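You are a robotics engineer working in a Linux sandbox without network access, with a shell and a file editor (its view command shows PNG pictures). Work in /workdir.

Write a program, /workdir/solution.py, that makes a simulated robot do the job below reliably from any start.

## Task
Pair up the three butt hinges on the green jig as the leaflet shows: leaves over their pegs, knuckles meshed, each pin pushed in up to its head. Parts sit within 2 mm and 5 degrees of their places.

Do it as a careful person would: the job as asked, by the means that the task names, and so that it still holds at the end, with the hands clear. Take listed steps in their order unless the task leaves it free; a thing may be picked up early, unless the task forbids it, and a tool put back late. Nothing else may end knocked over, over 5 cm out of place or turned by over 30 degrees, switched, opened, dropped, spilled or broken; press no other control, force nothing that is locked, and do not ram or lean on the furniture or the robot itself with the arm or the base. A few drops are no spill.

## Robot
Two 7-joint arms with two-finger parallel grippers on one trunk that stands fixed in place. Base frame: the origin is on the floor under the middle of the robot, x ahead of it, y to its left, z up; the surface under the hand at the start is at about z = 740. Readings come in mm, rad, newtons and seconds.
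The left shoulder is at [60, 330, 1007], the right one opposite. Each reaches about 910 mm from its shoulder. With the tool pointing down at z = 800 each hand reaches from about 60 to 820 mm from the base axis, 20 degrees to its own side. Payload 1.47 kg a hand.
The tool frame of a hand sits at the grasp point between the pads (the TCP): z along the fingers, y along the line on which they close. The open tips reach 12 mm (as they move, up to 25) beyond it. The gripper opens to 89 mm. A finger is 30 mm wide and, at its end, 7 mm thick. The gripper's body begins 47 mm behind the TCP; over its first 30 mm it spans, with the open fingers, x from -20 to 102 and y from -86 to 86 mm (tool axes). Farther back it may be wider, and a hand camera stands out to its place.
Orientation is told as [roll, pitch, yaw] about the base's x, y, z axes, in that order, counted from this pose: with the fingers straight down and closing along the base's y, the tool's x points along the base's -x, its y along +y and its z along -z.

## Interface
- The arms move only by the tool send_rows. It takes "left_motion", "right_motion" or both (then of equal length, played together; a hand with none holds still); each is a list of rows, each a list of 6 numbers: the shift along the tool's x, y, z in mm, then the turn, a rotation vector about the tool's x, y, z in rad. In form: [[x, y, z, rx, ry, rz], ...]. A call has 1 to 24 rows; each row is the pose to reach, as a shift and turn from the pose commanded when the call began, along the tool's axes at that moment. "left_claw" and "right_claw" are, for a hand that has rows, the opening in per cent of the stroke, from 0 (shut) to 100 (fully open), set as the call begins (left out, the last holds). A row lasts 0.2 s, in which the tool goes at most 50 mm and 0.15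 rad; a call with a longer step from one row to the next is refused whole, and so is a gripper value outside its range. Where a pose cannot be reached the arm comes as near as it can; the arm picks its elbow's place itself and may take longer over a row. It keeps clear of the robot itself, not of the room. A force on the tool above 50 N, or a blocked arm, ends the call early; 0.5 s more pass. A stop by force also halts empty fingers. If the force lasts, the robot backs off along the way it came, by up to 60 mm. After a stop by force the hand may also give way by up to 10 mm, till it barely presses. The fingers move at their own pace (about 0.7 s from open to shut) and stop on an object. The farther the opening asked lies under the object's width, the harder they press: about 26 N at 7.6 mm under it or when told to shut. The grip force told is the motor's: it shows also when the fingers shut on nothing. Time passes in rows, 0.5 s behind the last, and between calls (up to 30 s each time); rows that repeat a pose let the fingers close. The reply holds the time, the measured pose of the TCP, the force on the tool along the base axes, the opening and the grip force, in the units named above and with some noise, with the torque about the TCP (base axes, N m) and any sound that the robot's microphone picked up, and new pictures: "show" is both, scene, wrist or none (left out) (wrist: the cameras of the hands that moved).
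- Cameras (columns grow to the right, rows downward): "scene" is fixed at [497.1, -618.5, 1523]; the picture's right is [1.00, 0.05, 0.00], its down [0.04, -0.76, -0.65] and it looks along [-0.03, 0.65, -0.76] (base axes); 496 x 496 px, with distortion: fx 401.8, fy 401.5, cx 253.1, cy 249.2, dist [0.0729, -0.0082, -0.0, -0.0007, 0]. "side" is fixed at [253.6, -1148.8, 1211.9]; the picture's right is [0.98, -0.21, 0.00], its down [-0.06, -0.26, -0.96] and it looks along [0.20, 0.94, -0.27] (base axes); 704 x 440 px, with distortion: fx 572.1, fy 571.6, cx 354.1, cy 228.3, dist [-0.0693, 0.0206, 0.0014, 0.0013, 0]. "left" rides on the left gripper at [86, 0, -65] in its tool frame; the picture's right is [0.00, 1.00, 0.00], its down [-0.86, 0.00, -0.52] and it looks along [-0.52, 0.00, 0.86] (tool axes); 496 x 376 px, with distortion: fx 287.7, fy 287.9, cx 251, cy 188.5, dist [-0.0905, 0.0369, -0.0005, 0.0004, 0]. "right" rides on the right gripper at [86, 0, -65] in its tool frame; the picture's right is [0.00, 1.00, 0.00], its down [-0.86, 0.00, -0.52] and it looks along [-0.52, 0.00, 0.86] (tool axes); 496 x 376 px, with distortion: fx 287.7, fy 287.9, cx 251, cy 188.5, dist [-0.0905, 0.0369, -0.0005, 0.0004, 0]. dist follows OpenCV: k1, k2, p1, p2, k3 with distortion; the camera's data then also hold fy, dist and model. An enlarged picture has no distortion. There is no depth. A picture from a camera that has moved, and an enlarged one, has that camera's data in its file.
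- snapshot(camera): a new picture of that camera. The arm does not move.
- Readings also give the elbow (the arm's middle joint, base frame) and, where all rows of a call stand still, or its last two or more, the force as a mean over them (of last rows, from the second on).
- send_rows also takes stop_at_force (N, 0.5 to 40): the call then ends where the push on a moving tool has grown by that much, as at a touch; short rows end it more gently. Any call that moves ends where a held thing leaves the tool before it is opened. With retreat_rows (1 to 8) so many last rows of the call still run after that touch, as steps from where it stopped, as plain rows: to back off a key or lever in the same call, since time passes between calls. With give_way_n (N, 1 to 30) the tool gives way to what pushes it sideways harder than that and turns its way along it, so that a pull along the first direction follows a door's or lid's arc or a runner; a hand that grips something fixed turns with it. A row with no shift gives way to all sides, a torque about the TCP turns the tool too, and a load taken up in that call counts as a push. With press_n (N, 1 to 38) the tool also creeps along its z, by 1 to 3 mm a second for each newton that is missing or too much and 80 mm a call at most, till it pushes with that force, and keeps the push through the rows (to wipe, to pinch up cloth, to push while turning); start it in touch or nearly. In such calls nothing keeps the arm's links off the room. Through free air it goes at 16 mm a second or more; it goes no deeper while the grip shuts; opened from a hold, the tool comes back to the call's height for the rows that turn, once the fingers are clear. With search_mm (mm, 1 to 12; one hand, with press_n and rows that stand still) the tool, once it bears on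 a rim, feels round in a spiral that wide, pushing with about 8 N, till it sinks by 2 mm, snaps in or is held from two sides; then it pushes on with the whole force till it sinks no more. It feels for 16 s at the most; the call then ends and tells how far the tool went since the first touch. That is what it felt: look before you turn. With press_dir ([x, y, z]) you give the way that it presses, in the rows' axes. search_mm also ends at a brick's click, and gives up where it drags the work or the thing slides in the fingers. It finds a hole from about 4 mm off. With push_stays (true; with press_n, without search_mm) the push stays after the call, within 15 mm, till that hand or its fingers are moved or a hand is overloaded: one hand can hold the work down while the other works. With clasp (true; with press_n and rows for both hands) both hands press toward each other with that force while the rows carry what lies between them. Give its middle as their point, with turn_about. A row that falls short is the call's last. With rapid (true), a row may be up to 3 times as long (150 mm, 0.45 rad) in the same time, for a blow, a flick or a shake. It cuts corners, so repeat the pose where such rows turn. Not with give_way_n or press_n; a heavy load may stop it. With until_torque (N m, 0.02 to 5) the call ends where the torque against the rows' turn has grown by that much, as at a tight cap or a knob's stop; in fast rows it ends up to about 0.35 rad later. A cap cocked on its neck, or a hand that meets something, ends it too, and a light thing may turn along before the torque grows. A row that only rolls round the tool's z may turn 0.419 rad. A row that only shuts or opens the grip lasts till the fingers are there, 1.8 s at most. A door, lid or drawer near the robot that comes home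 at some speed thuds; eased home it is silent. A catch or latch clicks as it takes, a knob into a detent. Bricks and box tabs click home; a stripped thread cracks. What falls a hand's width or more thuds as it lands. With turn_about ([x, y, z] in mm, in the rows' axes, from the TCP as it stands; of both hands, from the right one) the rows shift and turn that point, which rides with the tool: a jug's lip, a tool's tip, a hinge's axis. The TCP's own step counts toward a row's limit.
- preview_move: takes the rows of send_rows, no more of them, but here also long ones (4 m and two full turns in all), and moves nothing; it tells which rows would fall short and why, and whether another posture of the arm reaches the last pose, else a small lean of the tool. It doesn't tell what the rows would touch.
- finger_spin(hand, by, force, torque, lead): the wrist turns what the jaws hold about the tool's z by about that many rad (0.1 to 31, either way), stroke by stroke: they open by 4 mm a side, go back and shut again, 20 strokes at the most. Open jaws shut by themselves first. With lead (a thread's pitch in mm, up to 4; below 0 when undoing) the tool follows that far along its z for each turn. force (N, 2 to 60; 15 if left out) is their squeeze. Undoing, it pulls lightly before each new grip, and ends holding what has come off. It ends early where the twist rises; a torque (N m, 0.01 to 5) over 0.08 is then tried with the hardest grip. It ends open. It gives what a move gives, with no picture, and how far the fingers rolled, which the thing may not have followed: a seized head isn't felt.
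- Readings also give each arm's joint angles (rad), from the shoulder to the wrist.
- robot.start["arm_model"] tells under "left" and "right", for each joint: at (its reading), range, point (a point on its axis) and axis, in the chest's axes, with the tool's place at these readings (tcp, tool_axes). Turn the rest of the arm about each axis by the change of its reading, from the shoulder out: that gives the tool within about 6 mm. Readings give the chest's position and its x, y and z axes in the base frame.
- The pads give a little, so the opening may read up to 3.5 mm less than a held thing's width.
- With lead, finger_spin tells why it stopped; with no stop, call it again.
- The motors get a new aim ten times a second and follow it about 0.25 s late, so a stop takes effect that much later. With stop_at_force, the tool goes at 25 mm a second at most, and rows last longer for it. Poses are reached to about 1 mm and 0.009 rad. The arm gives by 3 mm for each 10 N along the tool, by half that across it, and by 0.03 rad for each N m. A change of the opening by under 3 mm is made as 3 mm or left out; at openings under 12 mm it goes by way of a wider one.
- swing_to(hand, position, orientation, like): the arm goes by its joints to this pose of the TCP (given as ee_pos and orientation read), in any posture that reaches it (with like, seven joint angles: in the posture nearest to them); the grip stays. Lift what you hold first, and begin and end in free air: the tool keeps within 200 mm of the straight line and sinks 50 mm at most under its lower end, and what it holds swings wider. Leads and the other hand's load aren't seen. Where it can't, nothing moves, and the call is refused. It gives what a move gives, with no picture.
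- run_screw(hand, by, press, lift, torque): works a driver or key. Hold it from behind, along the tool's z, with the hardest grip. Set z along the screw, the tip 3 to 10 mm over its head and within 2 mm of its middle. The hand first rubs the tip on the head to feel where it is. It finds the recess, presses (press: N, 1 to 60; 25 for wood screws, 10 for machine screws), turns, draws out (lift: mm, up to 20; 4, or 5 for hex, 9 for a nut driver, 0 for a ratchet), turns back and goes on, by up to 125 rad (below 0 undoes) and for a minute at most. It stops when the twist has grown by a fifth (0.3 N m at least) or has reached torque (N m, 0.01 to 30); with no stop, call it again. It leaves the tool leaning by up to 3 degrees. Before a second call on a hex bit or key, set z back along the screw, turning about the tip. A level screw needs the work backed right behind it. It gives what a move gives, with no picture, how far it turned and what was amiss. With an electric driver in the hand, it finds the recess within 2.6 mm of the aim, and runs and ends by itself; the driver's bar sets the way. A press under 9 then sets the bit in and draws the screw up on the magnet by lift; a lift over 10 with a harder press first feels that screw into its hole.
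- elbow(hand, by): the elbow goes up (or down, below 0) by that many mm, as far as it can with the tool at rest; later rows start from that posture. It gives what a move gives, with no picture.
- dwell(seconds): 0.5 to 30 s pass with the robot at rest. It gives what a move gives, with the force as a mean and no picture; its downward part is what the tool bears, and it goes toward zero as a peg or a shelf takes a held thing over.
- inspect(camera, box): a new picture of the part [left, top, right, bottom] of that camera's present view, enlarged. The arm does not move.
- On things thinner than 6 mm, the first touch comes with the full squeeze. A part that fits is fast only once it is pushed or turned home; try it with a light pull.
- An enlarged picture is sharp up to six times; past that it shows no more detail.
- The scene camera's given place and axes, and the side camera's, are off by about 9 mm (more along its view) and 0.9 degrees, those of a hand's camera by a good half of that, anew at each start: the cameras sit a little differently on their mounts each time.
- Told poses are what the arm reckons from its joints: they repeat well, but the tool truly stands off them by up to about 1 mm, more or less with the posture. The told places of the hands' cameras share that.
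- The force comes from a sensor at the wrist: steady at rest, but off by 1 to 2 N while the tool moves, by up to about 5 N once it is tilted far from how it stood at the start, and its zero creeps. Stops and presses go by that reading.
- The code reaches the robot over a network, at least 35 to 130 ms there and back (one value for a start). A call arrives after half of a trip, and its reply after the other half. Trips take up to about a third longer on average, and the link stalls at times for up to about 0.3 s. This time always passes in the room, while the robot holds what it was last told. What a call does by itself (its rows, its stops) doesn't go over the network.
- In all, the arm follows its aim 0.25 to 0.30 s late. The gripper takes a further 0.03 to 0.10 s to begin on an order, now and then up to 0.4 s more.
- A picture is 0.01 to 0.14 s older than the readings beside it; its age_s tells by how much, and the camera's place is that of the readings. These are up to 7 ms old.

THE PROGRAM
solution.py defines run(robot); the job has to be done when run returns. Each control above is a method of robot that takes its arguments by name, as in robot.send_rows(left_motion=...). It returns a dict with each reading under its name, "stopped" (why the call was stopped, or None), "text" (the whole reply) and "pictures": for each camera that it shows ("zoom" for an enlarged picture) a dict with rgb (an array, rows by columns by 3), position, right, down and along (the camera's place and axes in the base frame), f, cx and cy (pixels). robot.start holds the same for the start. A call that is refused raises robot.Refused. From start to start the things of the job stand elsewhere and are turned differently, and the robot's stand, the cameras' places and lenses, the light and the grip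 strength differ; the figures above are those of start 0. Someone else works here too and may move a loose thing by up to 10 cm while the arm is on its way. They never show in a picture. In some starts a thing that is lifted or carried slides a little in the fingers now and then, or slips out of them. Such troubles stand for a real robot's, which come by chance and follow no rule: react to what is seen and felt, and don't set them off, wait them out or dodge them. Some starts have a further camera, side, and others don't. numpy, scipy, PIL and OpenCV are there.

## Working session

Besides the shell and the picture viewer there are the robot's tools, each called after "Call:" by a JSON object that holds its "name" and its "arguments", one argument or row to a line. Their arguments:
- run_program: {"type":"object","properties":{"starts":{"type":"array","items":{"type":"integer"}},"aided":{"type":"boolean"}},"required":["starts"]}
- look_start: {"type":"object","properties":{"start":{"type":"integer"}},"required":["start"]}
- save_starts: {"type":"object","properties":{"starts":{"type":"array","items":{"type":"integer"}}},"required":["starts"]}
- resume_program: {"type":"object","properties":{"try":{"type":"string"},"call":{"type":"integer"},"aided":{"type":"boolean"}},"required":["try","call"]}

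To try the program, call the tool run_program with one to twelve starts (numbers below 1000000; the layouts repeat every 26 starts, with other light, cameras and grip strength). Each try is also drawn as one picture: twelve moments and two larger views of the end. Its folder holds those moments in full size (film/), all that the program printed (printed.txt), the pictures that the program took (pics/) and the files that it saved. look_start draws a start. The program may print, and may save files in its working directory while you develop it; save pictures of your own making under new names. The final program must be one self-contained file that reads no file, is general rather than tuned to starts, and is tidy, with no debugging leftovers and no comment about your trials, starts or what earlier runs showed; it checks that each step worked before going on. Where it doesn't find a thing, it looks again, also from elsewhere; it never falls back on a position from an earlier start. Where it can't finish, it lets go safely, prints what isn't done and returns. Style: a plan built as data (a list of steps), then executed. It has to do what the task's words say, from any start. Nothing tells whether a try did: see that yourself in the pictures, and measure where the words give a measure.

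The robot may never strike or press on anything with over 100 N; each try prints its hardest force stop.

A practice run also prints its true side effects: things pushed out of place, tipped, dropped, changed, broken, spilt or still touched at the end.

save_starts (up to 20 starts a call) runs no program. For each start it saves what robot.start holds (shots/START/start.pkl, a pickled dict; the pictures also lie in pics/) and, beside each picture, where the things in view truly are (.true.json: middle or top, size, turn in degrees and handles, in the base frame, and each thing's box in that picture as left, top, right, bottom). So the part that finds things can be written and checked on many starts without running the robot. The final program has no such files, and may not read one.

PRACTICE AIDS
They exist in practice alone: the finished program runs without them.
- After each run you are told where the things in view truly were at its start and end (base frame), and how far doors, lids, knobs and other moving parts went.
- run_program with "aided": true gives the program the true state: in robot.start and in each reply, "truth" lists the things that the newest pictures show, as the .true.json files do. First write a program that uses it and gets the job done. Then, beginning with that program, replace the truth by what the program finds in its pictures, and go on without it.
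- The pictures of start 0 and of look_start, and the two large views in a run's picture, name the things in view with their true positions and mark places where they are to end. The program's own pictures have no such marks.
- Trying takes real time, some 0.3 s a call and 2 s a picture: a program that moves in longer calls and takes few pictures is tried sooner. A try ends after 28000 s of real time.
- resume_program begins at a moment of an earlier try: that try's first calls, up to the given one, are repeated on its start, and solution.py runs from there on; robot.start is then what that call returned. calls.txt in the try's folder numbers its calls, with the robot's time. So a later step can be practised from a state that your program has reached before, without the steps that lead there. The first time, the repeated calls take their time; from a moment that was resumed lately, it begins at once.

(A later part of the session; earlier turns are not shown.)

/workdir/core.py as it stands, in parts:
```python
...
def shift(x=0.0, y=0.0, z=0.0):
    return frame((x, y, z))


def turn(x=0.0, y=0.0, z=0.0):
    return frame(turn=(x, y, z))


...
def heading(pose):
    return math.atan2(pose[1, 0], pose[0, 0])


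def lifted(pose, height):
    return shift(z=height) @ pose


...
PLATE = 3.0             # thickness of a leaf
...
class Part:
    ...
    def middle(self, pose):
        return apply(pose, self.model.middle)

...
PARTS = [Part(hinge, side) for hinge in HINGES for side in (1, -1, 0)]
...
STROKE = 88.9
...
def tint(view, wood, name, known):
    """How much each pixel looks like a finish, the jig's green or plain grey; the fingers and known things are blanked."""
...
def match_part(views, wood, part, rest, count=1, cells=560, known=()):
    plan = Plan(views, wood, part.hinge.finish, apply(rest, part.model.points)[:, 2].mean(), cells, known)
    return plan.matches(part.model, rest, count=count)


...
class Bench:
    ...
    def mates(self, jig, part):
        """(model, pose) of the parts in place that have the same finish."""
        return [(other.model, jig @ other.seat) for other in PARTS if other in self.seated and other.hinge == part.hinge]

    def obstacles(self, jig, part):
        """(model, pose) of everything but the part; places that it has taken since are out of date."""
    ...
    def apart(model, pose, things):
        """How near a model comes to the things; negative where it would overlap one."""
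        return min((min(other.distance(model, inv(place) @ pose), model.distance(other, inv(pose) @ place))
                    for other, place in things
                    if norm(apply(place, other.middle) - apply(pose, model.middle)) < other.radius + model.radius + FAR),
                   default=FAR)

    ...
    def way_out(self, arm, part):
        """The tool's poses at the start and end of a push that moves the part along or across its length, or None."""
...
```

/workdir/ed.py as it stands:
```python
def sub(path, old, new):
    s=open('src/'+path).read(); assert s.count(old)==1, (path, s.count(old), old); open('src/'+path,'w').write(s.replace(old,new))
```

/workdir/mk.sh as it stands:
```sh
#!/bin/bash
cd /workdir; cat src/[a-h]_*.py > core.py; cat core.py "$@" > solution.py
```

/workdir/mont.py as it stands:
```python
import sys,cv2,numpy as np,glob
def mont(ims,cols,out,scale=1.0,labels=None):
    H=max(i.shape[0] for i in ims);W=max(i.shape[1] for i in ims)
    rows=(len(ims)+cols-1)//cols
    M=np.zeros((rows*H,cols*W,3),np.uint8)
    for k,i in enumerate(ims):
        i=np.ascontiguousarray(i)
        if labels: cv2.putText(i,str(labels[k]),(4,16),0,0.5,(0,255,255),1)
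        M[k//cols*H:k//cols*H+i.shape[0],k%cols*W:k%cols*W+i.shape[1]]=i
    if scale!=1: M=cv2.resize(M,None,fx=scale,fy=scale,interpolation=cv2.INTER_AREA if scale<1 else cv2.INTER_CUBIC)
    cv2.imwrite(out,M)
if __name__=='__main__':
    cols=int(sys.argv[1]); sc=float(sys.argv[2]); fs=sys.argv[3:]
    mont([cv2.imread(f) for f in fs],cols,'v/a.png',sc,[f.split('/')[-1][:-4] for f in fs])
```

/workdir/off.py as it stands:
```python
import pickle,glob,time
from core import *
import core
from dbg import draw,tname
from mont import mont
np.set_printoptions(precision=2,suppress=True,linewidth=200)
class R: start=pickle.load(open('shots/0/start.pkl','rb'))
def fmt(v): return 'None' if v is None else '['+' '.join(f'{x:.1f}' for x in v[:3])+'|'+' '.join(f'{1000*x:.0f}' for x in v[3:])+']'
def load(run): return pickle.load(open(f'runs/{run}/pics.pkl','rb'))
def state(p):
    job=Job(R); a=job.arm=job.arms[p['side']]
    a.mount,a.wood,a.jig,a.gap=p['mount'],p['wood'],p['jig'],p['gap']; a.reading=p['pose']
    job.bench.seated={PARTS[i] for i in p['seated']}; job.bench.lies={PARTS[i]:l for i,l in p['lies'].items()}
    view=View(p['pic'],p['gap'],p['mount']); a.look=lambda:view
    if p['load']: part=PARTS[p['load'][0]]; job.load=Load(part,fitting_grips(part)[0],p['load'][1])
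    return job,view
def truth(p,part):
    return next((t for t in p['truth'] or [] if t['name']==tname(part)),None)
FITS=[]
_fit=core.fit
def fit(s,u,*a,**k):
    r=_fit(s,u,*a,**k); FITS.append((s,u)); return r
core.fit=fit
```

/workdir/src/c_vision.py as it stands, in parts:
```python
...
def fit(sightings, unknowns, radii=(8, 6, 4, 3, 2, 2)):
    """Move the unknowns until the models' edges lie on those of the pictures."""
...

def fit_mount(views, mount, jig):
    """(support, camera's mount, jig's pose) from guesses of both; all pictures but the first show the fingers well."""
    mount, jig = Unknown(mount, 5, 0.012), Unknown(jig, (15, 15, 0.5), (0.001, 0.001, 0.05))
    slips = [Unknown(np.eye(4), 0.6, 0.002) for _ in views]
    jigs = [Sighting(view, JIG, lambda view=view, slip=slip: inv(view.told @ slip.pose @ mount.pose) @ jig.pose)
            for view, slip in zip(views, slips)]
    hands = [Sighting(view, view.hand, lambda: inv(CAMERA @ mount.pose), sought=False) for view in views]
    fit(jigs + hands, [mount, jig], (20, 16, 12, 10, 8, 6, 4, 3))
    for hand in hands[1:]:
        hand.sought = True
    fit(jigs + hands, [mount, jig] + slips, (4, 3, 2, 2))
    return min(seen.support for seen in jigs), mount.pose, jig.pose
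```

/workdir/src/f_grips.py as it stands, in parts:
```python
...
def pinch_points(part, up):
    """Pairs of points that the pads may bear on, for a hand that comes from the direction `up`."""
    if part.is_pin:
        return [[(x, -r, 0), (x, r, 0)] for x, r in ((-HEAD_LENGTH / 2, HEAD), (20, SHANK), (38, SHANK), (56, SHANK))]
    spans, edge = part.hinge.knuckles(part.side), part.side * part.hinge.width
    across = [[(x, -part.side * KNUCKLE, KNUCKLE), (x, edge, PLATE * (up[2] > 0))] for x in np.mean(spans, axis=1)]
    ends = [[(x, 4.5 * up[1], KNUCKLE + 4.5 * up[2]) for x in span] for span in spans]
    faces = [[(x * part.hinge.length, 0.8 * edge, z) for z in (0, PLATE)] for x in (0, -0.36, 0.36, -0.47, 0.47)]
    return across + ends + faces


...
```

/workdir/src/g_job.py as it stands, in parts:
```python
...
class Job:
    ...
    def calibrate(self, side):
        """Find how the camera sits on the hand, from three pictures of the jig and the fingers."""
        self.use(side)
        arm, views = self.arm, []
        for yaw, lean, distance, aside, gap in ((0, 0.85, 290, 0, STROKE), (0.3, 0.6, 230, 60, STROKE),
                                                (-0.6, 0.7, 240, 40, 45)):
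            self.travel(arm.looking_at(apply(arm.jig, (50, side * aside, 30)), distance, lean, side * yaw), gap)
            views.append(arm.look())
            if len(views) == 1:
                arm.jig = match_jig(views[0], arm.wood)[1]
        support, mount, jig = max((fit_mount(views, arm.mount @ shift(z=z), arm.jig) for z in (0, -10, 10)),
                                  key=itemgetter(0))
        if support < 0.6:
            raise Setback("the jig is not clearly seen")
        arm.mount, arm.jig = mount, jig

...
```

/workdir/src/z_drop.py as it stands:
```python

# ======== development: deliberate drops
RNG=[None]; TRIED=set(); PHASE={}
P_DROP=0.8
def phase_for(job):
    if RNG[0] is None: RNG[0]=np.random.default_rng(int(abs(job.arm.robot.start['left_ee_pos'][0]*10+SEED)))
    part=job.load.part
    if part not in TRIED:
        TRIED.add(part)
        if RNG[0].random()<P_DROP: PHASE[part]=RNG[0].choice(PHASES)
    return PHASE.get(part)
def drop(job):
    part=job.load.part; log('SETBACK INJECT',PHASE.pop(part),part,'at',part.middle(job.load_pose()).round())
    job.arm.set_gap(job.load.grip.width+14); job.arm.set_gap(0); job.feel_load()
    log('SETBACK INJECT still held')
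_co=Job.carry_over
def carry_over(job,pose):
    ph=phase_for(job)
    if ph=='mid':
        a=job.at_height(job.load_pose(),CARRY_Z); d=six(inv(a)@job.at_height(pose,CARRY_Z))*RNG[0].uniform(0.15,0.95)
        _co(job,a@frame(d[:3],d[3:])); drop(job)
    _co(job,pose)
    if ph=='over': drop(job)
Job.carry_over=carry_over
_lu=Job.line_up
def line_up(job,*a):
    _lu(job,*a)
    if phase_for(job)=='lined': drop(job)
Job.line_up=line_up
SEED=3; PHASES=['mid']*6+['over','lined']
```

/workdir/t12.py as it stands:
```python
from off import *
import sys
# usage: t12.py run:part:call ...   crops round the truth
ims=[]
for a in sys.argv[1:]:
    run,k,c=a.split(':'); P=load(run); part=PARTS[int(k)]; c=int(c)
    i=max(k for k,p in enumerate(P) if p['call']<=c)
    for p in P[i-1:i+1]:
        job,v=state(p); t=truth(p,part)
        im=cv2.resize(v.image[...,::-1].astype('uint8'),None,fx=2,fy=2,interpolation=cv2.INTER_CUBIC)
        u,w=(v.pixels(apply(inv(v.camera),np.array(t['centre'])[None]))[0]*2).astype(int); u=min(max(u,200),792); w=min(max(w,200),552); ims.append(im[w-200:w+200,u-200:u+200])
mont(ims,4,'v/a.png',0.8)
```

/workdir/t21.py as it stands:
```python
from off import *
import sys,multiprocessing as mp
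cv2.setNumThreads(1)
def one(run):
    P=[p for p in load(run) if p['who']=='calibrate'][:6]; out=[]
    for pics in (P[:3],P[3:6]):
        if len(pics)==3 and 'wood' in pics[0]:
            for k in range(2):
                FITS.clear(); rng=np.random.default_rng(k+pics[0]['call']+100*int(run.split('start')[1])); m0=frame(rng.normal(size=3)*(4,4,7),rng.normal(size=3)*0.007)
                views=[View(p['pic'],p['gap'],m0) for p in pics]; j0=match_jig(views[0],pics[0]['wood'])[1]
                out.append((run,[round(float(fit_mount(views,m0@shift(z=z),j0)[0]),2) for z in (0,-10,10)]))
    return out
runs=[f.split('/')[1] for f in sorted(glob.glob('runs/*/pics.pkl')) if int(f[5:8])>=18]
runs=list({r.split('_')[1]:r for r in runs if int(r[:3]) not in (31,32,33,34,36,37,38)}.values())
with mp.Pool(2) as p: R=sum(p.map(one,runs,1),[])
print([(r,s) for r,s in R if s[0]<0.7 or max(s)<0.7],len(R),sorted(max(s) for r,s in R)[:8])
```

```bash
cd /workdir; cat > e2.py <<'EOF'
from ed import sub
sub('c_vision.py','''def fit_mount(views, mount, jig):
    """(support, camera's mount, jig's pose) from guesses of both; all pictures but the first show the fingers well."""
''','''def fit_mount(views, mount, jig, at_once):
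    """(support, camera's mount, jig's pose) from guesses of both, beginning with so many pictures at once.

    All pictures but the first show the fingers well.
    """
''')
sub('c_vision.py',"""    fit(jigs + hands, [mount, jig], (20, 16, 12, 10, 8, 6, 4, 3))
""","""    for count in range(at_once, len(views) + 1):
        fit(jigs[:count] + hands, [mount, jig], (20, 16, 12, 10, 8, 6, 4, 3))
""")
sub('g_job.py',"""        support, mount, jig = max((fit_mount(views, arm.mount @ shift(z=z), arm.jig) for z in (0, -10, 10)),
                                  key=itemgetter(0))
""","""        fits = [fit_mount(views, shift(z=z), arm.jig, at_once) for z, at_once in product((0, -10, 10), (3, 1))]
        support, mount, jig = max(fits, key=itemgetter(0))
""")
EOF
python e2.py; ./mk.sh; sed -i 's/fit_mount(views,m0@shift(z=z),j0)\[0\]),2) for z in (0,-10,10)/fit_mount(views,m0@shift(z=z),j0,n)[0]),2) for z,n in product((0,-10,10),(3,1))/' t21.py; export OMP_NUM_THREADS=1 OPENBLAS_NUM_THREADS=1; time timeout 560 python t21.py
```

```text
[('029_start5', [0.29, 0.89, 0.3, 0.88, 0.44, 0.88]), ('035_start4', [0.53, 0.85, 0.47, 0.85, 0.49, 0.85]), ('039_start31', [0.4, 0.56, 0.88, 0.53, 0.31, 0.55]), ('039_start36', [0.44, 0.86, 0.44, 0.86, 0.5, 0.86])] 76 [0.74, 0.75, 0.76, 0.76, 0.77, 0.77, 0.79, 0.79]
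real	3m18.130s
user	5m58.589s
sys	0m1.588s
```

```bash
cd /workdir; cat > t22.py <<'EOF'
# t22.py run part call : grips and pushes for the lie known after that call
from off import *
import sys
def pfmt(p): return '('+' '.join(f'{x:.0f}' for x in p[:3,3])+f' h{math.degrees(heading(p)):.0f} p{math.degrees(math.asin(p[2,0])):.0f} r{math.degrees(math.atan2(p[2,1],p[2,2])):.0f})'
run,part,c=sys.argv[1],PARTS[int(sys.argv[2])],int(sys.argv[3]); P=load(run); p=next(p for p in P if p['call']>c)
job,v=state(p); b=job.bench; b.handled={part}|b.seated; first=next(p for p in P if len(p['lies'])==9); b.racks={PARTS[i]:l for i,l in first['lies'].items()}; b.wall=job.arm.jig[1,3]+549
print(pfmt(b.lies[part]),pfmt(job.arm.jig))
for arm in job.arms.values(): arm.jig=job.arm.jig
lie,obs=b.lies[part],b.obstacles(arm.jig,part)
for q in range(4):
    way=turn(z=heading(lie)+q*math.pi/2)[:3,0]; print(way,[round(float(b.apart(part.model,shift(*way*l)@lie,obs)),1) for l in (0,18,36,55)])
for arm in job.arms.values():
    t0=time.time(); r=b.way_out(arm,part); print('  way',r and (pfmt(r[0]),pfmt(r[1])),round(time.time()-t0,1))
EOF
python t22.py 039_start31 6 446; python t22.py 039_start31 6 460; python t12.py 039_start31:6:437 039_start31:6:444
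```

```text
(748 1 761 h0 p-0 r-170) (714 39 740 h0 p-0 r-0)
[1.   0.01 0.  ] [-1.4, -1.3, -1.2, -1.1]
[-0.01  1.    0.  ] [-1.4, -10.4, -10.7, -10.7]
[-1.   -0.01  0.  ] [-1.4, -1.5, -1.6, -1.7]
[ 0.01 -1.    0.  ] [-1.4, -5.2, -9.3, -10.7]
  way ('(801 -14 781 h-0 p43 r180)', '(746 -14 781 h-0 p43 r180)') 1.9
  way ('(801 -14 781 h-0 p43 r180)', '(746 -14 781 h-0 p43 r180)') 1.8
(748 1 761 h0 p-0 r-170) (714 39 740 h0 p-0 r-0)
[1.   0.01 0.  ] [-1.4, -1.3, -1.2, -1.1]
[-0.01  1.    0.  ] [-1.4, -10.4, -10.7, -10.7]
[-1.   -0.01  0.  ] [-1.4, -1.5, -1.6, -1.7]
[ 0.01 -1.    0.  ] [-1.4, -5.2, -9.3, -10.7]
  way ('(801 -14 781 h-0 p43 r180)', '(746 -14 781 h-0 p43 r180)') 1.9
  way ('(801 -14 781 h-0 p43 r180)', '(746 -14 781 h-0 p43 r180)') 1.8
```

View /workdir/v/a.png

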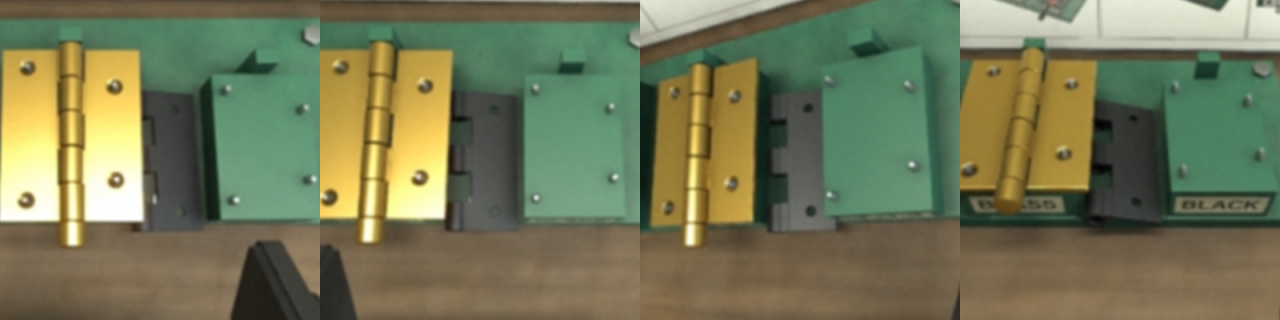

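```bash
cd /workdir; cat > e2.py <<'EOF'
from ed import sub
sub('f_grips.py',"""    return across + ends + faces
""","""    whole = [[(x * part.hinge.length, 0.5 * edge, PLATE * (up[2] > 0)) for x in (-0.5, 0.5)]]
    return across + ends + faces + whole * (part.hinge.length + 10 < STROKE)
""")
EOF
python e2.py; ./mk.sh src/z_dev.py src/z_drop.py
```

```text
(no output)
```

Call:
{"name": "run_program", "arguments": {
  "starts": [27,29,34,35],
  "aided": true
}}

```text
start 27: the program ran to its end; ended at 369 s after 186 calls; force stops 0; side effects: none; picture: runs/040_start27/film.png
truly, at the start (base frame, mm): steel three-knuckle leaf middle [543.0, 152.0, 768.0], turned 82.0 degrees; steel two-knuckle leaf middle [578.0, -256.0, 768.0], turned -123.0 degrees; steel button-head pin middle [745.0, -251.0, 765.0], turned -90.0 degrees; brass three-knuckle leaf middle [564.0, 294.0, 768.0], turned 82.0 degrees; brass two-knuckle leaf middle [539.0, -317.0, 768.0], turned -123.0 degrees; brass button-head pin middle [739.0, -301.0, 765.0], turned -90.0 degrees; black three-knuckle leaf middle [554.0, 223.0, 768.0], turned 82.0 degrees; black two-knuckle leaf middle [617.0, -196.0, 768.0], turned -123.0 degrees; black button-head pin middle [733.0, -351.0, 765.0], turned -90.0 degrees; parts board middle [578.0, -256.0, 751.0], turned -123.0 degrees; grooved roller middle [579.0, -550.0, 748.0], turned -90.0 degrees; parts board middle [554.0, 223.0, 751.0], turned -98.0 degrees; pin cradle middle [737.0, -301.0, 752.0], turned -90.0 degrees; grooved roller middle [564.0, -625.0, 748.0], turned -90.0 degrees; grooved roller middle [649.0, -595.0, 748.0], turned -90.0 degrees
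truly, at the end (base frame, mm): steel three-knuckle leaf middle [714.0, 104.0, 780.0], turned 90.0 degrees; steel two-knuckle leaf middle [561.0, -103.0, 742.0], turned 47.0 degrees; steel button-head pin middle [745.0, -251.0, 765.0], turned -90.0 degrees; brass three-knuckle leaf middle [564.0, 294.0, 768.0], turned 82.0 degrees; brass two-knuckle leaf middle [539.0, -317.0, 768.0], turned -123.0 degrees; brass button-head pin middle [739.0, -301.0, 765.0], turned -90.0 degrees; black three-knuckle leaf middle [554.0, 223.0, 768.0], turned 82.0 degrees; black two-knuckle leaf middle [616.0, -197.0, 768.0], turned -124.0 degrees; black button-head pin middle [733.0, -351.0, 765.0], turned -90.0 degrees; parts board middle [554.0, 223.0, 751.0], turned -98.0 degrees; parts board middle [578.0, -256.0, 751.0], turned -123.0 degrees; grooved roller middle [579.0, -550.0, 748.0], turned -90.0 degrees; grooved roller middle [564.0, -625.0, 748.0], turned -90.0 degrees
Could not lay the steel three-knuckle leaf over its pegs: it slipped out of the fingers.
Could not lay the steel two-knuckle leaf over its pegs: it slipped out of the fingers.
Could not lay the steel two-knuckle leaf over its pegs: it is not where it was.
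Could not lay the steel two-knuckle leaf over its pegs: the hand does not get there with it.
Could not lay the steel two-knuckle leaf over its pegs: the hand does not get there with it.
Could not lay the steel two-knuckle leaf over its pegs: the hand does not get there with it.
Could not lay the steel two-knuckle leaf over its pegs: the hand does not get there with it.
Could not lay the steel two-knuckle leaf over its pegs: the hand does not get there with it.
Could not lay the steel two-knuckle leaf over its pegs: the hand does not get there with it.
Not done: lay the steel two-knuckle leaf over its pegs; push the steel pin in up to its head; lay the brass three-knuckle leaf over its pegs; lay the brass two-knuckle leaf over its pegs; push the brass pin in up to its head; lay the black three-knuckle leaf over its pegs; lay the black two-knuckle leaf over its pegs; push the black pin in up to its head; inspect the steel hinge; inspect the brass hinge

start 29: the program ran to its end; ended at 1184 s after 689 calls; force stops 0; side effects: none; picture: runs/040_start29/film.png
truly, at the start (base frame, mm): steel three-knuckle leaf middle [472.0, 322.0, 768.0], turned 53.0 degrees; steel two-knuckle leaf middle [422.0, -161.0, 768.0], turned -107.0 degrees; steel button-head pin middle [701.0, -157.0, 765.0], turned -84.0 degrees; brass three-knuckle leaf middle [559.0, 437.0, 768.0], turned 53.0 degrees; brass two-knuckle leaf middle [402.0, -230.0, 768.0], turned -107.0 degrees; brass button-head pin middle [701.0, -208.0, 765.0], turned -84.0 degrees; black three-knuckle leaf middle [515.0, 380.0, 768.0], turned 53.0 degrees; black two-knuckle leaf middle [443.0, -92.0, 768.0], turned -107.0 degrees; black button-head pin middle [700.0, -258.0, 765.0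], turned -84.0 degrees; brass wire guide middle [509.0, -685.0, 756.0], turned -90.0 degrees; grooved roller middle [519.0, -600.0, 748.0], turned -90.0 degrees; brass wire guide middle [509.0, -780.0, 756.0], turned -90.0 degrees; grooved roller middle [514.0, -525.0, 748.0], turned -90.0 degrees; grooved roller middle [604.0, -575.0, 748.0], turned -90.0 degrees; grooved roller middle [599.0, -495.0, 748.0], turned -90.0 degrees; grooved roller middle [529.0, -450.0, 748.0], turned -90.0 degrees
truly, at the end (base frame, mm): steel three-knuckle leaf middle [664.0, 204.0, 780.0], turned 90.0 degrees; steel two-knuckle leaf middle [664.0, 172.0, 780.0], turned -90.0 degrees; steel button-head pin middle [658.0, 188.0, 780.0], turned -90.0 degrees; brass three-knuckle leaf middle [658.0, 104.0, 780.0], turned 90.0 degrees; brass two-knuckle leaf middle [658.0, 75.0, 780.0], turned -90.0 degrees; brass button-head pin middle [652.0, 90.0, 780.0], turned -90.0 degrees; black three-knuckle leaf middle [652.0, 5.0, 780.0], turned 91.0 degrees; black two-knuckle leaf middle [652.0, -21.0, 780.0], turned -90.0 degrees; black button-head pin middle [646.0, -8.0, 780.0], turned -90.0 degrees; parts board middle [422.0, -161.0, 751.0], turned -107.0 degrees; parts board middle [515.0, 380.0, 751.0], turned -127.0 degrees; grooved roller middle [529.0, -450.0, 748.0], turned -90.0 degrees; grooved roller middle [514.0, -525.0, 748.0], turned -90.0 degrees; pin cradle middle [699.0, -208.0, 752.0], turned -84.0 degrees; grooved roller middle [599.0, -495.0, 748.0], turned -90.0 degrees
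Could not lay the steel three-knuckle leaf over its pegs: it slipped out of the fingers.
Could not push the steel pin in up to its head: it slipped out of the fingers.
Could not push the brass pin in up to its head: it slipped out of the fingers.
Could not push the brass pin in up to its head: the fingers met something.
Could not push the brass pin in up to its head: the fingers met something.
Could not push the brass pin in up to its head: it slipped out of the fingers.
Could not lay the black three-knuckle leaf over its pegs: it slipped out of the fingers.
Could not lay the black three-knuckle leaf over its pegs: the fingers met something.
Could not lay the black three-knuckle leaf over its pegs: it is not where it was.
Could not lay the black three-knuckle leaf over its pegs: the fingers met something.
Could not lay the black two-knuckle leaf over its pegs: it slipped out of the fingers.
Could not lay the black two-knuckle leaf over its pegs: it slipped out of the fingers.
All three hinges are paired up.

start 34: the program ran to its end; ended at 789 s after 527 calls; force stops 0; side effects: none; picture: runs/040_start34/film.png
truly, at the start (base frame, mm): steel three-knuckle leaf middle [697.0, 195.0, 768.0], turned 90.0 degrees; steel two-knuckle leaf middle [577.0, -351.0, 768.0], turned -75.0 degrees; steel button-head pin middle [734.0, -266.0, 765.0], turned -83.0 degrees; brass three-knuckle leaf middle [696.0, 339.0, 768.0], turned 90.0 degrees; brass two-knuckle leaf middle [596.0, -421.0, 768.0], turned -75.0 degrees; brass button-head pin middle [734.0, -317.0, 765.0], turned -83.0 degrees; black three-knuckle leaf middle [696.0, 267.0, 768.0], turned 90.0 degrees; black two-knuckle leaf middle [558.0, -282.0, 768.0], turned -75.0 degrees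; black button-head pin middle [735.0, -367.0, 765.0], turned -83.0 degrees; parts board middle [577.0, -351.0, 751.0], turned -75.0 degrees; parts board middle [696.0, 267.0, 751.0], turned -90.0 degrees; pin cradle middle [732.0, -316.0, 752.0], turned -83.0 degrees
truly, at the end (base frame, mm): steel three-knuckle leaf middle [714.0, 54.0, 780.0], turned 90.0 degrees; steel two-knuckle leaf middle [714.0, 22.0, 780.0], turned -90.0 degrees; steel button-head pin middle [707.0, 38.0, 780.0], turned -90.0 degrees; brass three-knuckle leaf middle [708.0, -45.0, 780.0], turned 90.0 degrees; brass two-knuckle leaf middle [708.0, -74.0, 780.0], turned -90.0 degrees; brass button-head pin middle [701.0, -60.0, 780.0], turned -90.0 degrees; black three-knuckle leaf middle [702.0, -145.0, 780.0], turned 90.0 degrees; black two-knuckle leaf middle [702.0, -171.0, 780.0], turned -90.0 degrees; black button-head pin middle [695.0, -158.0, 780.0], turned -90.0 degrees; parts board middle [577.0, -351.0, 751.0], turned -75.0 degrees; grooved roller middle [579.0, -600.0, 748.0], turned -90.0 degrees; parts board middle [696.0, 267.0, 751.0], turned -90.0 degrees; grooved roller middle [564.0, -675.0, 748.0], turned -90.0 degrees
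Could not lay the steel three-knuckle leaf over its pegs: it slipped out of the fingers.
Could not push the steel pin in up to its head: it slipped out of the fingers.
Could not lay the brass three-knuckle leaf over its pegs: it slipped out of the fingers.
Could not lay the brass two-knuckle leaf over its pegs: it slipped out of the fingers.
Could not lay the black three-knuckle leaf over its pegs: it slipped out of the fingers.
Could not push the black pin in up to its head: it slipped out of the fingers.
All three hinges are paired up.

start 35: the program ran to its end; ended at 2173 s after 1215 calls; force stops 0; side effects: none; picture: runs/040_start35/film.png
truly, at the start (base frame, mm): steel three-knuckle leaf middle [607.0, 228.0, 768.0], turned 113.0 degrees; steel two-knuckle leaf middle [573.0, -202.0, 768.0], turned -122.0 degrees; steel button-head pin middle [744.0, -193.0, 765.0], turned -84.0 degrees; brass three-knuckle leaf middle [550.0, 360.0, 768.0], turned 113.0 degrees; brass two-knuckle leaf middle [535.0, -262.0, 768.0], turned -122.0 degrees; brass button-head pin middle [743.0, -243.0, 765.0], turned -84.0 degrees; black three-knuckle leaf middle [578.0, 294.0, 768.0], turned 113.0 degrees; black two-knuckle leaf middle [612.0, -141.0, 768.0], turned -122.0 degrees; black button-head pin middle [742.0, -293.0, 765.0], turned -84.0 degrees; parts board middle [578.0, 294.0, 751.0], turned -67.0 degrees; grooved roller middle [564.0, -575.0, 748.0], turned -90.0 degrees; grooved roller middle [569.0, -650.0, 748.0], turned -90.0 degrees; brass wire guide middle [559.0, -735.0, 756.0], turned -90.0 degrees; grooved roller middle [579.0, -500.0, 748.0], turned -90.0 degrees; brass wire guide middle [559.0, -830.0, 756.0], turned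 -90.0 degrees; grooved roller middle [654.0, -625.0, 748.0], turned -90.0 degrees
truly, at the end (base frame, mm): steel three-knuckle leaf middle [714.0, 154.0, 780.0], turned 90.0 degrees; steel two-knuckle leaf middle [714.0, 122.0, 780.0], turned -90.0 degrees; steel button-head pin middle [708.0, 138.0, 780.0], turned 90.0 degrees; brass three-knuckle leaf middle [708.0, 55.0, 780.0], turned 90.0 degrees; brass two-knuckle leaf middle [708.0, 26.0, 780.0], turned -90.0 degrees; brass button-head pin middle [701.0, 40.0, 780.0], turned -90.0 degrees; black three-knuckle leaf middle [702.0, -45.0, 780.0], turned 90.0 degrees; black two-knuckle leaf middle [688.0, -144.0, 744.0], turned 66.0 degrees; black button-head pin middle [742.0, -294.0, 765.0], turned -84.0 degrees; parts board middle [578.0, 294.0, 751.0], turned -67.0 degrees; parts board middle [573.0, -202.0, 751.0], turned -122.0 degrees; grooved roller middle [579.0, -500.0, 748.0], turned -90.0 degrees; grooved roller middle [564.0, -575.0, 748.0], turned -90.0 degrees
Could not lay the steel three-knuckle leaf over its pegs: it slipped out of the fingers.
Could not lay the steel two-knuckle leaf over its pegs: it slipped out of the fingers.
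Could not push the steel pin in up to its head: it slipped out of the fingers.
Could not lay the black three-knuckle leaf over its pegs: it slipped out of the fingers.
Could not lay the black two-knuckle leaf over its pegs: it slipped out of the fingers.
Could not lay the black two-knuckle leaf over its pegs: it is not to be seen.
Could not lay the black two-knuckle leaf over its pegs: it is not to be seen.
Could not lay the black two-knuckle leaf over its pegs: the fingers met something.
Could not lay the black two-knuckle leaf over its pegs: it is not to be seen.
Could not lay the black two-knuckle leaf over its pegs: it is not where it was.
Could not lay the black two-knuckle leaf over its pegs: the fingers missed it.
Could not lay the black two-knuckle leaf over its pegs: it is not to be seen.
Not done: lay the black two-knuckle leaf over its pegs; push the black pin in up to its head; inspect the steel hinge; inspect the brass hinge
```

```bash
cd /workdir; grep -v "^   f\|gap [0-9.]* F\|GRIP.*None" runs/040_start27/dev.txt | awk '/INJECT mid steel two/{p=1} p' | cut -c1-230 | head -42
```

```text
SETBACK INJECT mid steel two-knuckle leaf at [ 617. -164.  808.]
   SLIDE c116 lower_leaf steel two-knuckle leaf [ 13.7  25.5 -58.2] tilt 0 -> 158 at [630.0, -137.0, 749.0] gap 58.5
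SETBACK c118 lay the steel two-knuckle leaf over its pegs : Setback it slipped out of the fingers
== lay the steel two-knuckle leaf over its pegs call 118 t 224.7
  RECOG c125 steel two-knuckle leaf q 0.77 v2 (617 -139 760 h-76 p4 r161) truth-est [ 0.1 -0.9  0.1] yaw 179 tilt 158
  RECOG c131 steel two-knuckle leaf q 0.87 v2 (617 -139 760 h-76 p4 r160) truth-est [-0.1 -0.8  0.1] yaw 179 tilt 158
  RECOG c137 steel two-knuckle leaf q 0.80 v4 (617 -139 760 h-76 p4 r162) truth-est [ 0.1 -0.8  0.1] yaw 179 tilt 158
  GRIP right righting_grip yaw -2.89 lean -0.60 roll 0.07 width 19 spare 10 ease 1.00
SETBACK c141 lay the steel two-knuckle leaf over its pegs : Setback it is not where it was
== lay the steel two-knuckle leaf over its pegs call 141 t 277.6
  RECOG c148 steel two-knuckle leaf q 0.83 v2 (617 -139 758 h-76 p4 r163) truth-est [-0.  -0.8  1.4] yaw 179 tilt 158
  RECOG c155 steel two-knuckle leaf q 0.80 v4 (617 -139 760 h-76 p4 r161) truth-est [ 0.  -0.8 -0.1] yaw 179 tilt 158
  GRIP right righting_grip yaw -2.89 lean -0.60 roll 0.07 width 19 spare 10 ease 1.00
   c160 grasp r [ 600.9 -122.4  775.2] err [0.6 -0.1 0.4|1 -2 1] F [0.7, -0.6, 0.2] gap 29.3  
  PUTDOWN at (489 7 773 h57 p0 r61) yaw -0.57 lean 1.15 roll -0.00
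   c164 put_down r [524.  -55.2 919.5] err [60.9 -55.4 -3.6|-278 -336 1051] F [0.2, -0.3, -0.9] gap 19.4  SHORT
   TEXT right hand out of reach, approached as far as the arm can: row 14 (row 14: joint 7 at its end (1 is at the shoulder); short by 5.0 mm and 0.07 rad) | right joints allow a turn about the tool's z of: [ [-0.342, 0.885, 1.497
   c164 CROSS r dip 93 [ 0.48 -0.85  0.23] -> [ 1.5  -1.54  1.71] like [ 0.4  -1.3   1.45] err [30.1 13.8 75.5|-278 -336 1051] False
SETBACK c164 lay the steel two-knuckle leaf over its pegs : Setback the hand does not get there with it
== lay the steel two-knuckle leaf over its pegs call 164 t 327.4
  PUTDOWN at (489 7 773 h57 p0 r61) yaw -0.57 lean 1.15 roll -0.00
   c165 put_down r [524.7 -55.8 923.2] err [0.7 -0.6 -20.9|-4 -2 15] F [0.1, -0.4, -1.0] gap 19.4  SHORT
   TEXT right hand out of reach, approached as far as the arm can: row 1 (row 1: joint 7 at its end (1 is at the shoulder); short by 9.0 mm and 0.0 rad) | right joints allow a turn about the tool's z of: [6.1 [-0.349, 0.881, 1.504
   REFUSED swing_to it found no way there; nothing moved
   c166 put_down r [525.6 -56.3 924. ] err [62.5 -56.5 0.9|-283 -339 1065] F [-0.1, -0.3, -0.8] gap 19.4  SHORT
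   TEXT right hand out of reach, approached as far as the arm can: row 1 (row 1: joint 7 at its end (1 is at the shoulder); short by 8.0 mm and 0.105 rad) | right joints allow a turn about the tool's z of: [6 [-0.351, 0.88, 1.504,
   c166 CROSS r dip 65 [ 1.5  -1.54  1.71] -> [ 1.5  -1.54  1.71] like [ 0.4  -1.3   1.45] err [35.0 13.8 75.4|-283 -339 1065] False
SETBACK c166 lay the steel two-knuckle leaf over its pegs : Setback the hand does not get there with it
== lay the steel two-knuckle leaf over its pegs call 166 t 329.9
  PUTDOWN at (489 7 773 h57 p0 r61) yaw -0.57 lean 1.15 roll -0.00
   c167 put_down r [524.  -57.2 933.8] err [-1.6 -0.9 -10.3|6 2 11] F [0.0, -0.3, -1.0] gap 19.4  SHORT
   TEXT right hand out of reach, approached as far as the arm can: row 2 (row 2: joint 7 at its end (1 is at the shoulder); short by 10.0 mm and 0.017 rad) | right joints allow a turn about the tool's z of: [ [-0.358, 0.862, 1.52,
   REFUSED swing_to it found no way there; nothing moved
   c168 put_down r [523.1 -56.3 933.6] err [60.0 -56.5 10.5|-281 -332 1077] F [-0.2, 0.1, -0.7] gap 19.4  SHORT
   TEXT right hand out of reach, approached as far as the arm can: row 1 (row 1: joint 7 at its end (1 is at the shoulder); short by 7.0 mm and 0.105 rad) | right joints allow a turn about the tool's z of: [6 [-0.358, 0.923, 1.559
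   c168 CROSS r dip 73 [ 1.52 -1.52  1.72] -> [ 1.56 -1.56  1.77] like [ 0.4  -1.3   1.45] err [42.9 15.2 69.6|-281 -332 1077] False
SETBACK c168 lay the steel two-knuckle leaf over its pegs : Setback the hand does not get there with it
== lay the steel two-knuckle leaf over its pegs call 168 t 332.6
  PUTDOWN at (489 7 773 h57 p0 r61) yaw -0.57 lean 1.15 roll -0.00
   c170 put_down r [523.9 -58.4 944.7] err [60.8 -58.6 21.6|-289 -331 1095] F [0.1, -0.3, -0.8] gap 19.4  SHORT
   TEXT right hand out of reach, approached as far as the arm can: row 1 (row 1: joint 7 at its end (1 is at the shoulder); short by 10.0 mm and 0.122 rad) | right joints allow a turn about the tool's z of: [ [-0.356, 1.103, 1.686
   c170 CROSS r dip 96 [ 1.69 -1.69  1.96] -> [ 1.69 -1.69  1.96] like [ 0.4  -1.3   1.45] err [53.8 16.5 66.7|-289 -331 1095] False
```

```bash
cd /workdir; grep -v "^   f\|gap [0-9.]* F\|GRIP.*None" runs/040_start35/dev.txt | awk '/INJECT mid black two/{p=1} p' | grep -v "RECOG.*q 0.[0-3]" | cut -c1-150 | head -36
```

```text
SETBACK INJECT mid black two-knuckle leaf at [683. -86. 808.]
   SLIDE c466 lower_leaf black two-knuckle leaf [  5.7 -56.6 -63.7] tilt 1 -> 166 at [688.0, -144.0, 744.0] gap 52.4
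SETBACK c468 lay the black two-knuckle leaf over its pegs : Setback it slipped out of the fingers
== lay the black two-knuckle leaf over its pegs call 468 t 742.2
  RECOG c475 black two-knuckle leaf q 0.44 v2 (702 -56 779 h-1 p4 r9) truth-est [-13.7 -74.2 -39.1] yaw 157 tilt 166
  RECOG c482 black two-knuckle leaf q 0.47 v4 (702 -56 785 h180 p0 r175) truth-est [-13.9 -75.1 -33.8] yaw -24 tilt 166
  RECOG c503 black two-knuckle leaf q 0.48 v2 (732 -285 783 h9 p5 r63) truth-est [-46.2 152.1 -29.9] yaw 147 tilt 166
  RECOG c509 black two-knuckle leaf q 0.60 v2 (736 -301 743 h5 p-3 r-106) truth-est [-47.4 147.9 -10.1] yaw 151 tilt 166
  RECOG c516 black two-knuckle leaf q 0.52 v4 (736 -301 742 h5 p-3 r-105) truth-est [-47.4 148.   -9.4] yaw 151 tilt 166
   TRUTH c543 leaflet [924.0, -5.0, 873.0] -86.0 -> [903.0, -820.0, 873.0] -90.0 tilt 0
  RECOG c557 black two-knuckle leaf q 0.53 v2 (832 -690 750 h81 p-4 r-107) truth-est [-134.7  544.1  -16.3] yaw 75 tilt 166
   TRUTH c576 leaflet [903.0, -820.0, 873.0] -90.0 -> [924.0, -5.0, 873.0] -86.0 tilt 0
SETBACK c585 lay the black two-knuckle leaf over its pegs : Setback it is not to be seen
== lay the black two-knuckle leaf over its pegs call 585 t 950.6
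  RECOG c637 black two-knuckle leaf q 0.48 v2 (733 -281 786 h-172 p-2 r114) truth-est [-45.5 136.8 -27.6] yaw -32 tilt 166
  RECOG c643 black two-knuckle leaf q 0.55 v2 (737 -295 760 h-174 p0 r-106) truth-est [-49.6 160.4 -27. ] yaw -30 tilt 166
  RECOG c650 black two-knuckle leaf q 0.49 v4 (737 -299 756 h-175 p1 r-83) truth-est [-49.6 159.2 -25.7] yaw -29 tilt 166
   TRUTH c654 leaflet [924.0, -5.0, 873.0] -86.0 -> [903.0, -820.0, 873.0] -90.0 tilt 0
  RECOG c666 black two-knuckle leaf q 0.48 v2 (826 -689 764 h81 p1 r-106) truth-est [-128.6  543.4  -31.1] yaw 75 tilt 166
   TRUTH c678 leaflet [903.0, -820.0, 873.0] -90.0 -> [924.0, -5.0, 873.0] -86.0 tilt 0
SETBACK c708 lay the black two-knuckle leaf over its pegs : Setback it is not to be seen
== lay the black two-knuckle leaf over its pegs call 708 t 1184.3
  RECOG c715 black two-knuckle leaf q 0.45 v2 (702 -56 781 h0 p5 r12) truth-est [-13.5 -74.2 -40.1] yaw 156 tilt 166
  RECOG c722 black two-knuckle leaf q 0.42 v4 (702 -56 788 h-180 p-1 r171) truth-est [-13.9 -75.8 -36. ] yaw -24 tilt 166
  RECOG c732 black two-knuckle leaf q 0.46 v2 (796 -208 744 h96 p3 r-113) truth-est [-97.2  65.4 -10. ] yaw 60 tilt 166
  RECOG c782 black two-knuckle leaf q 0.58 v2 (733 -286 782 h9 p4 r63) truth-est [-46.9 152.7 -29.3] yaw 147 tilt 166
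  RECOG c788 black two-knuckle leaf q 0.62 v2 (736 -301 743 h5 p-3 r-105) truth-est [-47.4 147.8 -10.1] yaw 151 tilt 166
  RECOG c795 black two-knuckle leaf q 0.51 v4 (736 -301 743 h5 p-3 r-104) truth-est [-47.6 147.9  -9.7] yaw 151 tilt 166
   TRUTH c799 leaflet [924.0, -5.0, 873.0] -86.0 -> [903.0, -820.0, 873.0] -90.0 tilt 0
  RECOG c811 black two-knuckle leaf q 0.53 v2 (831 -683 751 h79 p-1 r-108) truth-est [-133.4  536.8  -17.9] yaw 77 tilt 166
  RECOG c818 black two-knuckle leaf q 0.49 v2 (832 -685 750 h80 p2 r-106) truth-est [-134.9  540.2  -17. ] yaw 76 tilt 166
  RECOG c826 black two-knuckle leaf q 0.61 v4 (816 -682 750 h-100 p-3 r-98) truth-est [-135.4  539.8  -17.9] yaw -104 tilt 166
  GRIP way_out right ('(823 -625 785 h0 p43 r180)', '(813 -680 785 h0 p43 r180)')
   c830 push_clear r [ 823.6 -625.5  826.8] err [1.0 -0.1 42.0|-0 8 4] F [-1.4, -0.6, 0.5] gap 0.0 stopped in row 3 (right hand): the force on the too
SETBACK c830 lay the black two-knuckle leaf over its pegs : Setback the fingers met something
== lay the black two-knuckle leaf over its pegs call 830 t 1440.8
```

```bash
cd /workdir; cat > t23.py <<'EOF'
from off import *
import sys
run,part=sys.argv[1],PARTS[int(sys.argv[2])]; P=load(run); ims=[]
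for c in map(int,sys.argv[3:]):
    p=next(p for p in P if p['call']>=c); job,v=state(p); t=truth(p,part)
    f=match_part([v],job.arm.wood,part,lifted(part.flat,14),5,560,job.bench.mates(job.arm.jig,part))
    print(p['call'],p['who'],t and t['centre'],[(round(s,2),part.middle(q)[:2].round().tolist()) for s,q in f])
    ims.append((255*tint(v,job.arm.wood,part.hinge.finish,job.bench.mates(job.arm.jig,part))).astype('uint8')[...,None].repeat(3,2)); ims.append(v.image[...,::-1].astype('uint8'))
mont(ims,2,'v/a.png',1)
EOF
python t23.py 040_start35 7 475 484
```

```text
475 examine [688.0, -144.0, 744.0] [(0.21, [735.0, -288.0]), (0.19, [664.0, -116.0]), (0.19, [705.0, -135.0]), (0.19, [704.0, -166.0]), (0.16, [712.0, -298.0])]
486 guesses [688.0, -144.0, 744.0] [(0.27, [888.0, -209.0]), (0.26, [737.0, 178.0]), (0.25, [853.0, -200.0]), (0.24, [861.0, 39.0]), (0.24, [844.0, 174.0])]
```

View /workdir/v/a.png

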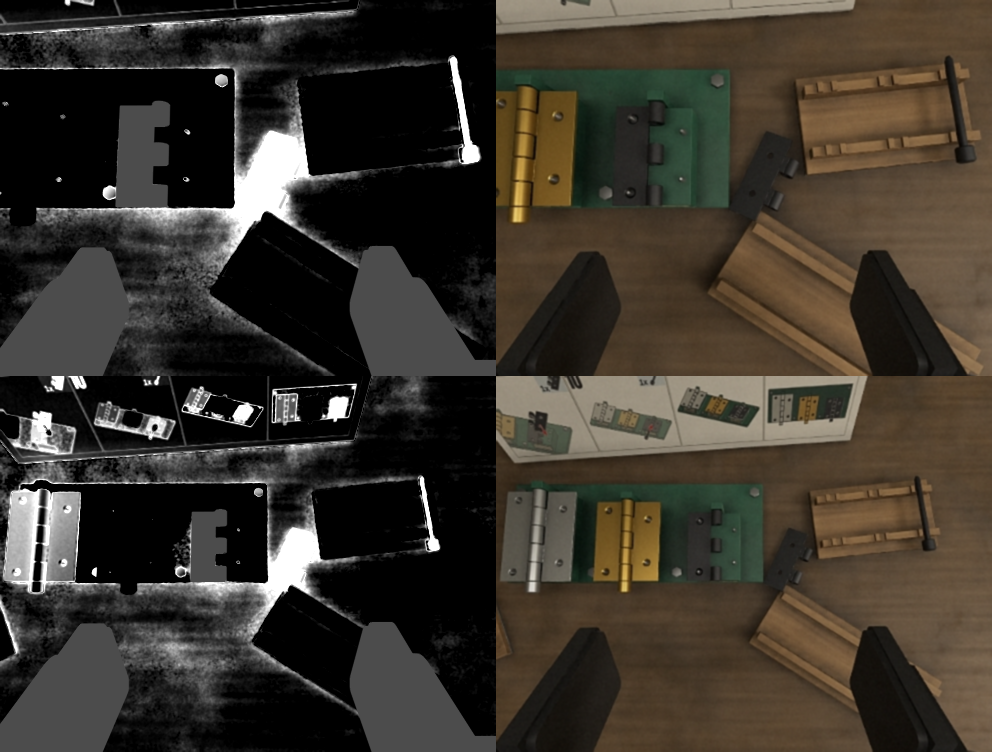

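```bash
cd /workdir; ls; ls src; wc -l src/*.py; cat mk.sh; ls runs | tail -20
```

```text
ba0.py
core.py
core_old.py
dbg.py
dev.txt
ds.pkl
ds.py
ds2.py
e1.py
e2.py
ed.py
geo0.pkl
geo1.pkl
geofit.py
gfing.py
gjig.pkl
gjig.py
gleaf.py
gpin.py
he0.npy
jl.py
lay.py
lib0.py
mk.sh
mont.py
off.py
old
pics
res.py
runs
shots
sim1.py
sim2.py
sim3.py
sim4.py
sim5.py
sim6.py
sim7.py
sim8.py
sim9.py
sm.sh
solution.py
src
start0
sv.sh
t1.py
t10.py
t11.py
t12.py
t13.py
t14.py
t15.py
t16.pkl
t16.py
t17.py
t18.py
t19.py
t2.py
t20.py
t21.py
t22.py
t23.py
t3.py
t4.py
t5.py
t6.py
t7.py
t8.py
t9.py
tri.py
v
a_geometry.py
b_arm.py
c_vision.py
d_search.py
dev_collect.py
e_motion.py
f_grips.py
g_job.py
h_plan.py
x1.py
x2.py
z_dev.py
z_drop.py
z_resume.py
z_state.py
  338 src/a_geometry.py
   55 src/b_arm.py
  159 src/c_vision.py
   99 src/d_search.py
   32 src/dev_collect.py
  102 src/e_motion.py
  249 src/f_grips.py
  505 src/g_job.py
   43 src/h_plan.py
   15 src/x1.py
   24 src/x2.py
  126 src/z_dev.py
   30 src/z_drop.py
   11 src/z_resume.py
    2 src/z_state.py
 1790 total
#!/bin/bash
cd /workdir; cat src/[a-h]_*.py > core.py; cat core.py "$@" > solution.py
032_start7
033_start12
034_start12
035_start12
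035_start2
035_start4
035_start6
036_start12
037_start2
038_start4
039_start27
039_start29
039_start31
039_start34
039_start35
039_start36
040_start27
040_start29
040_start34
040_start35
```

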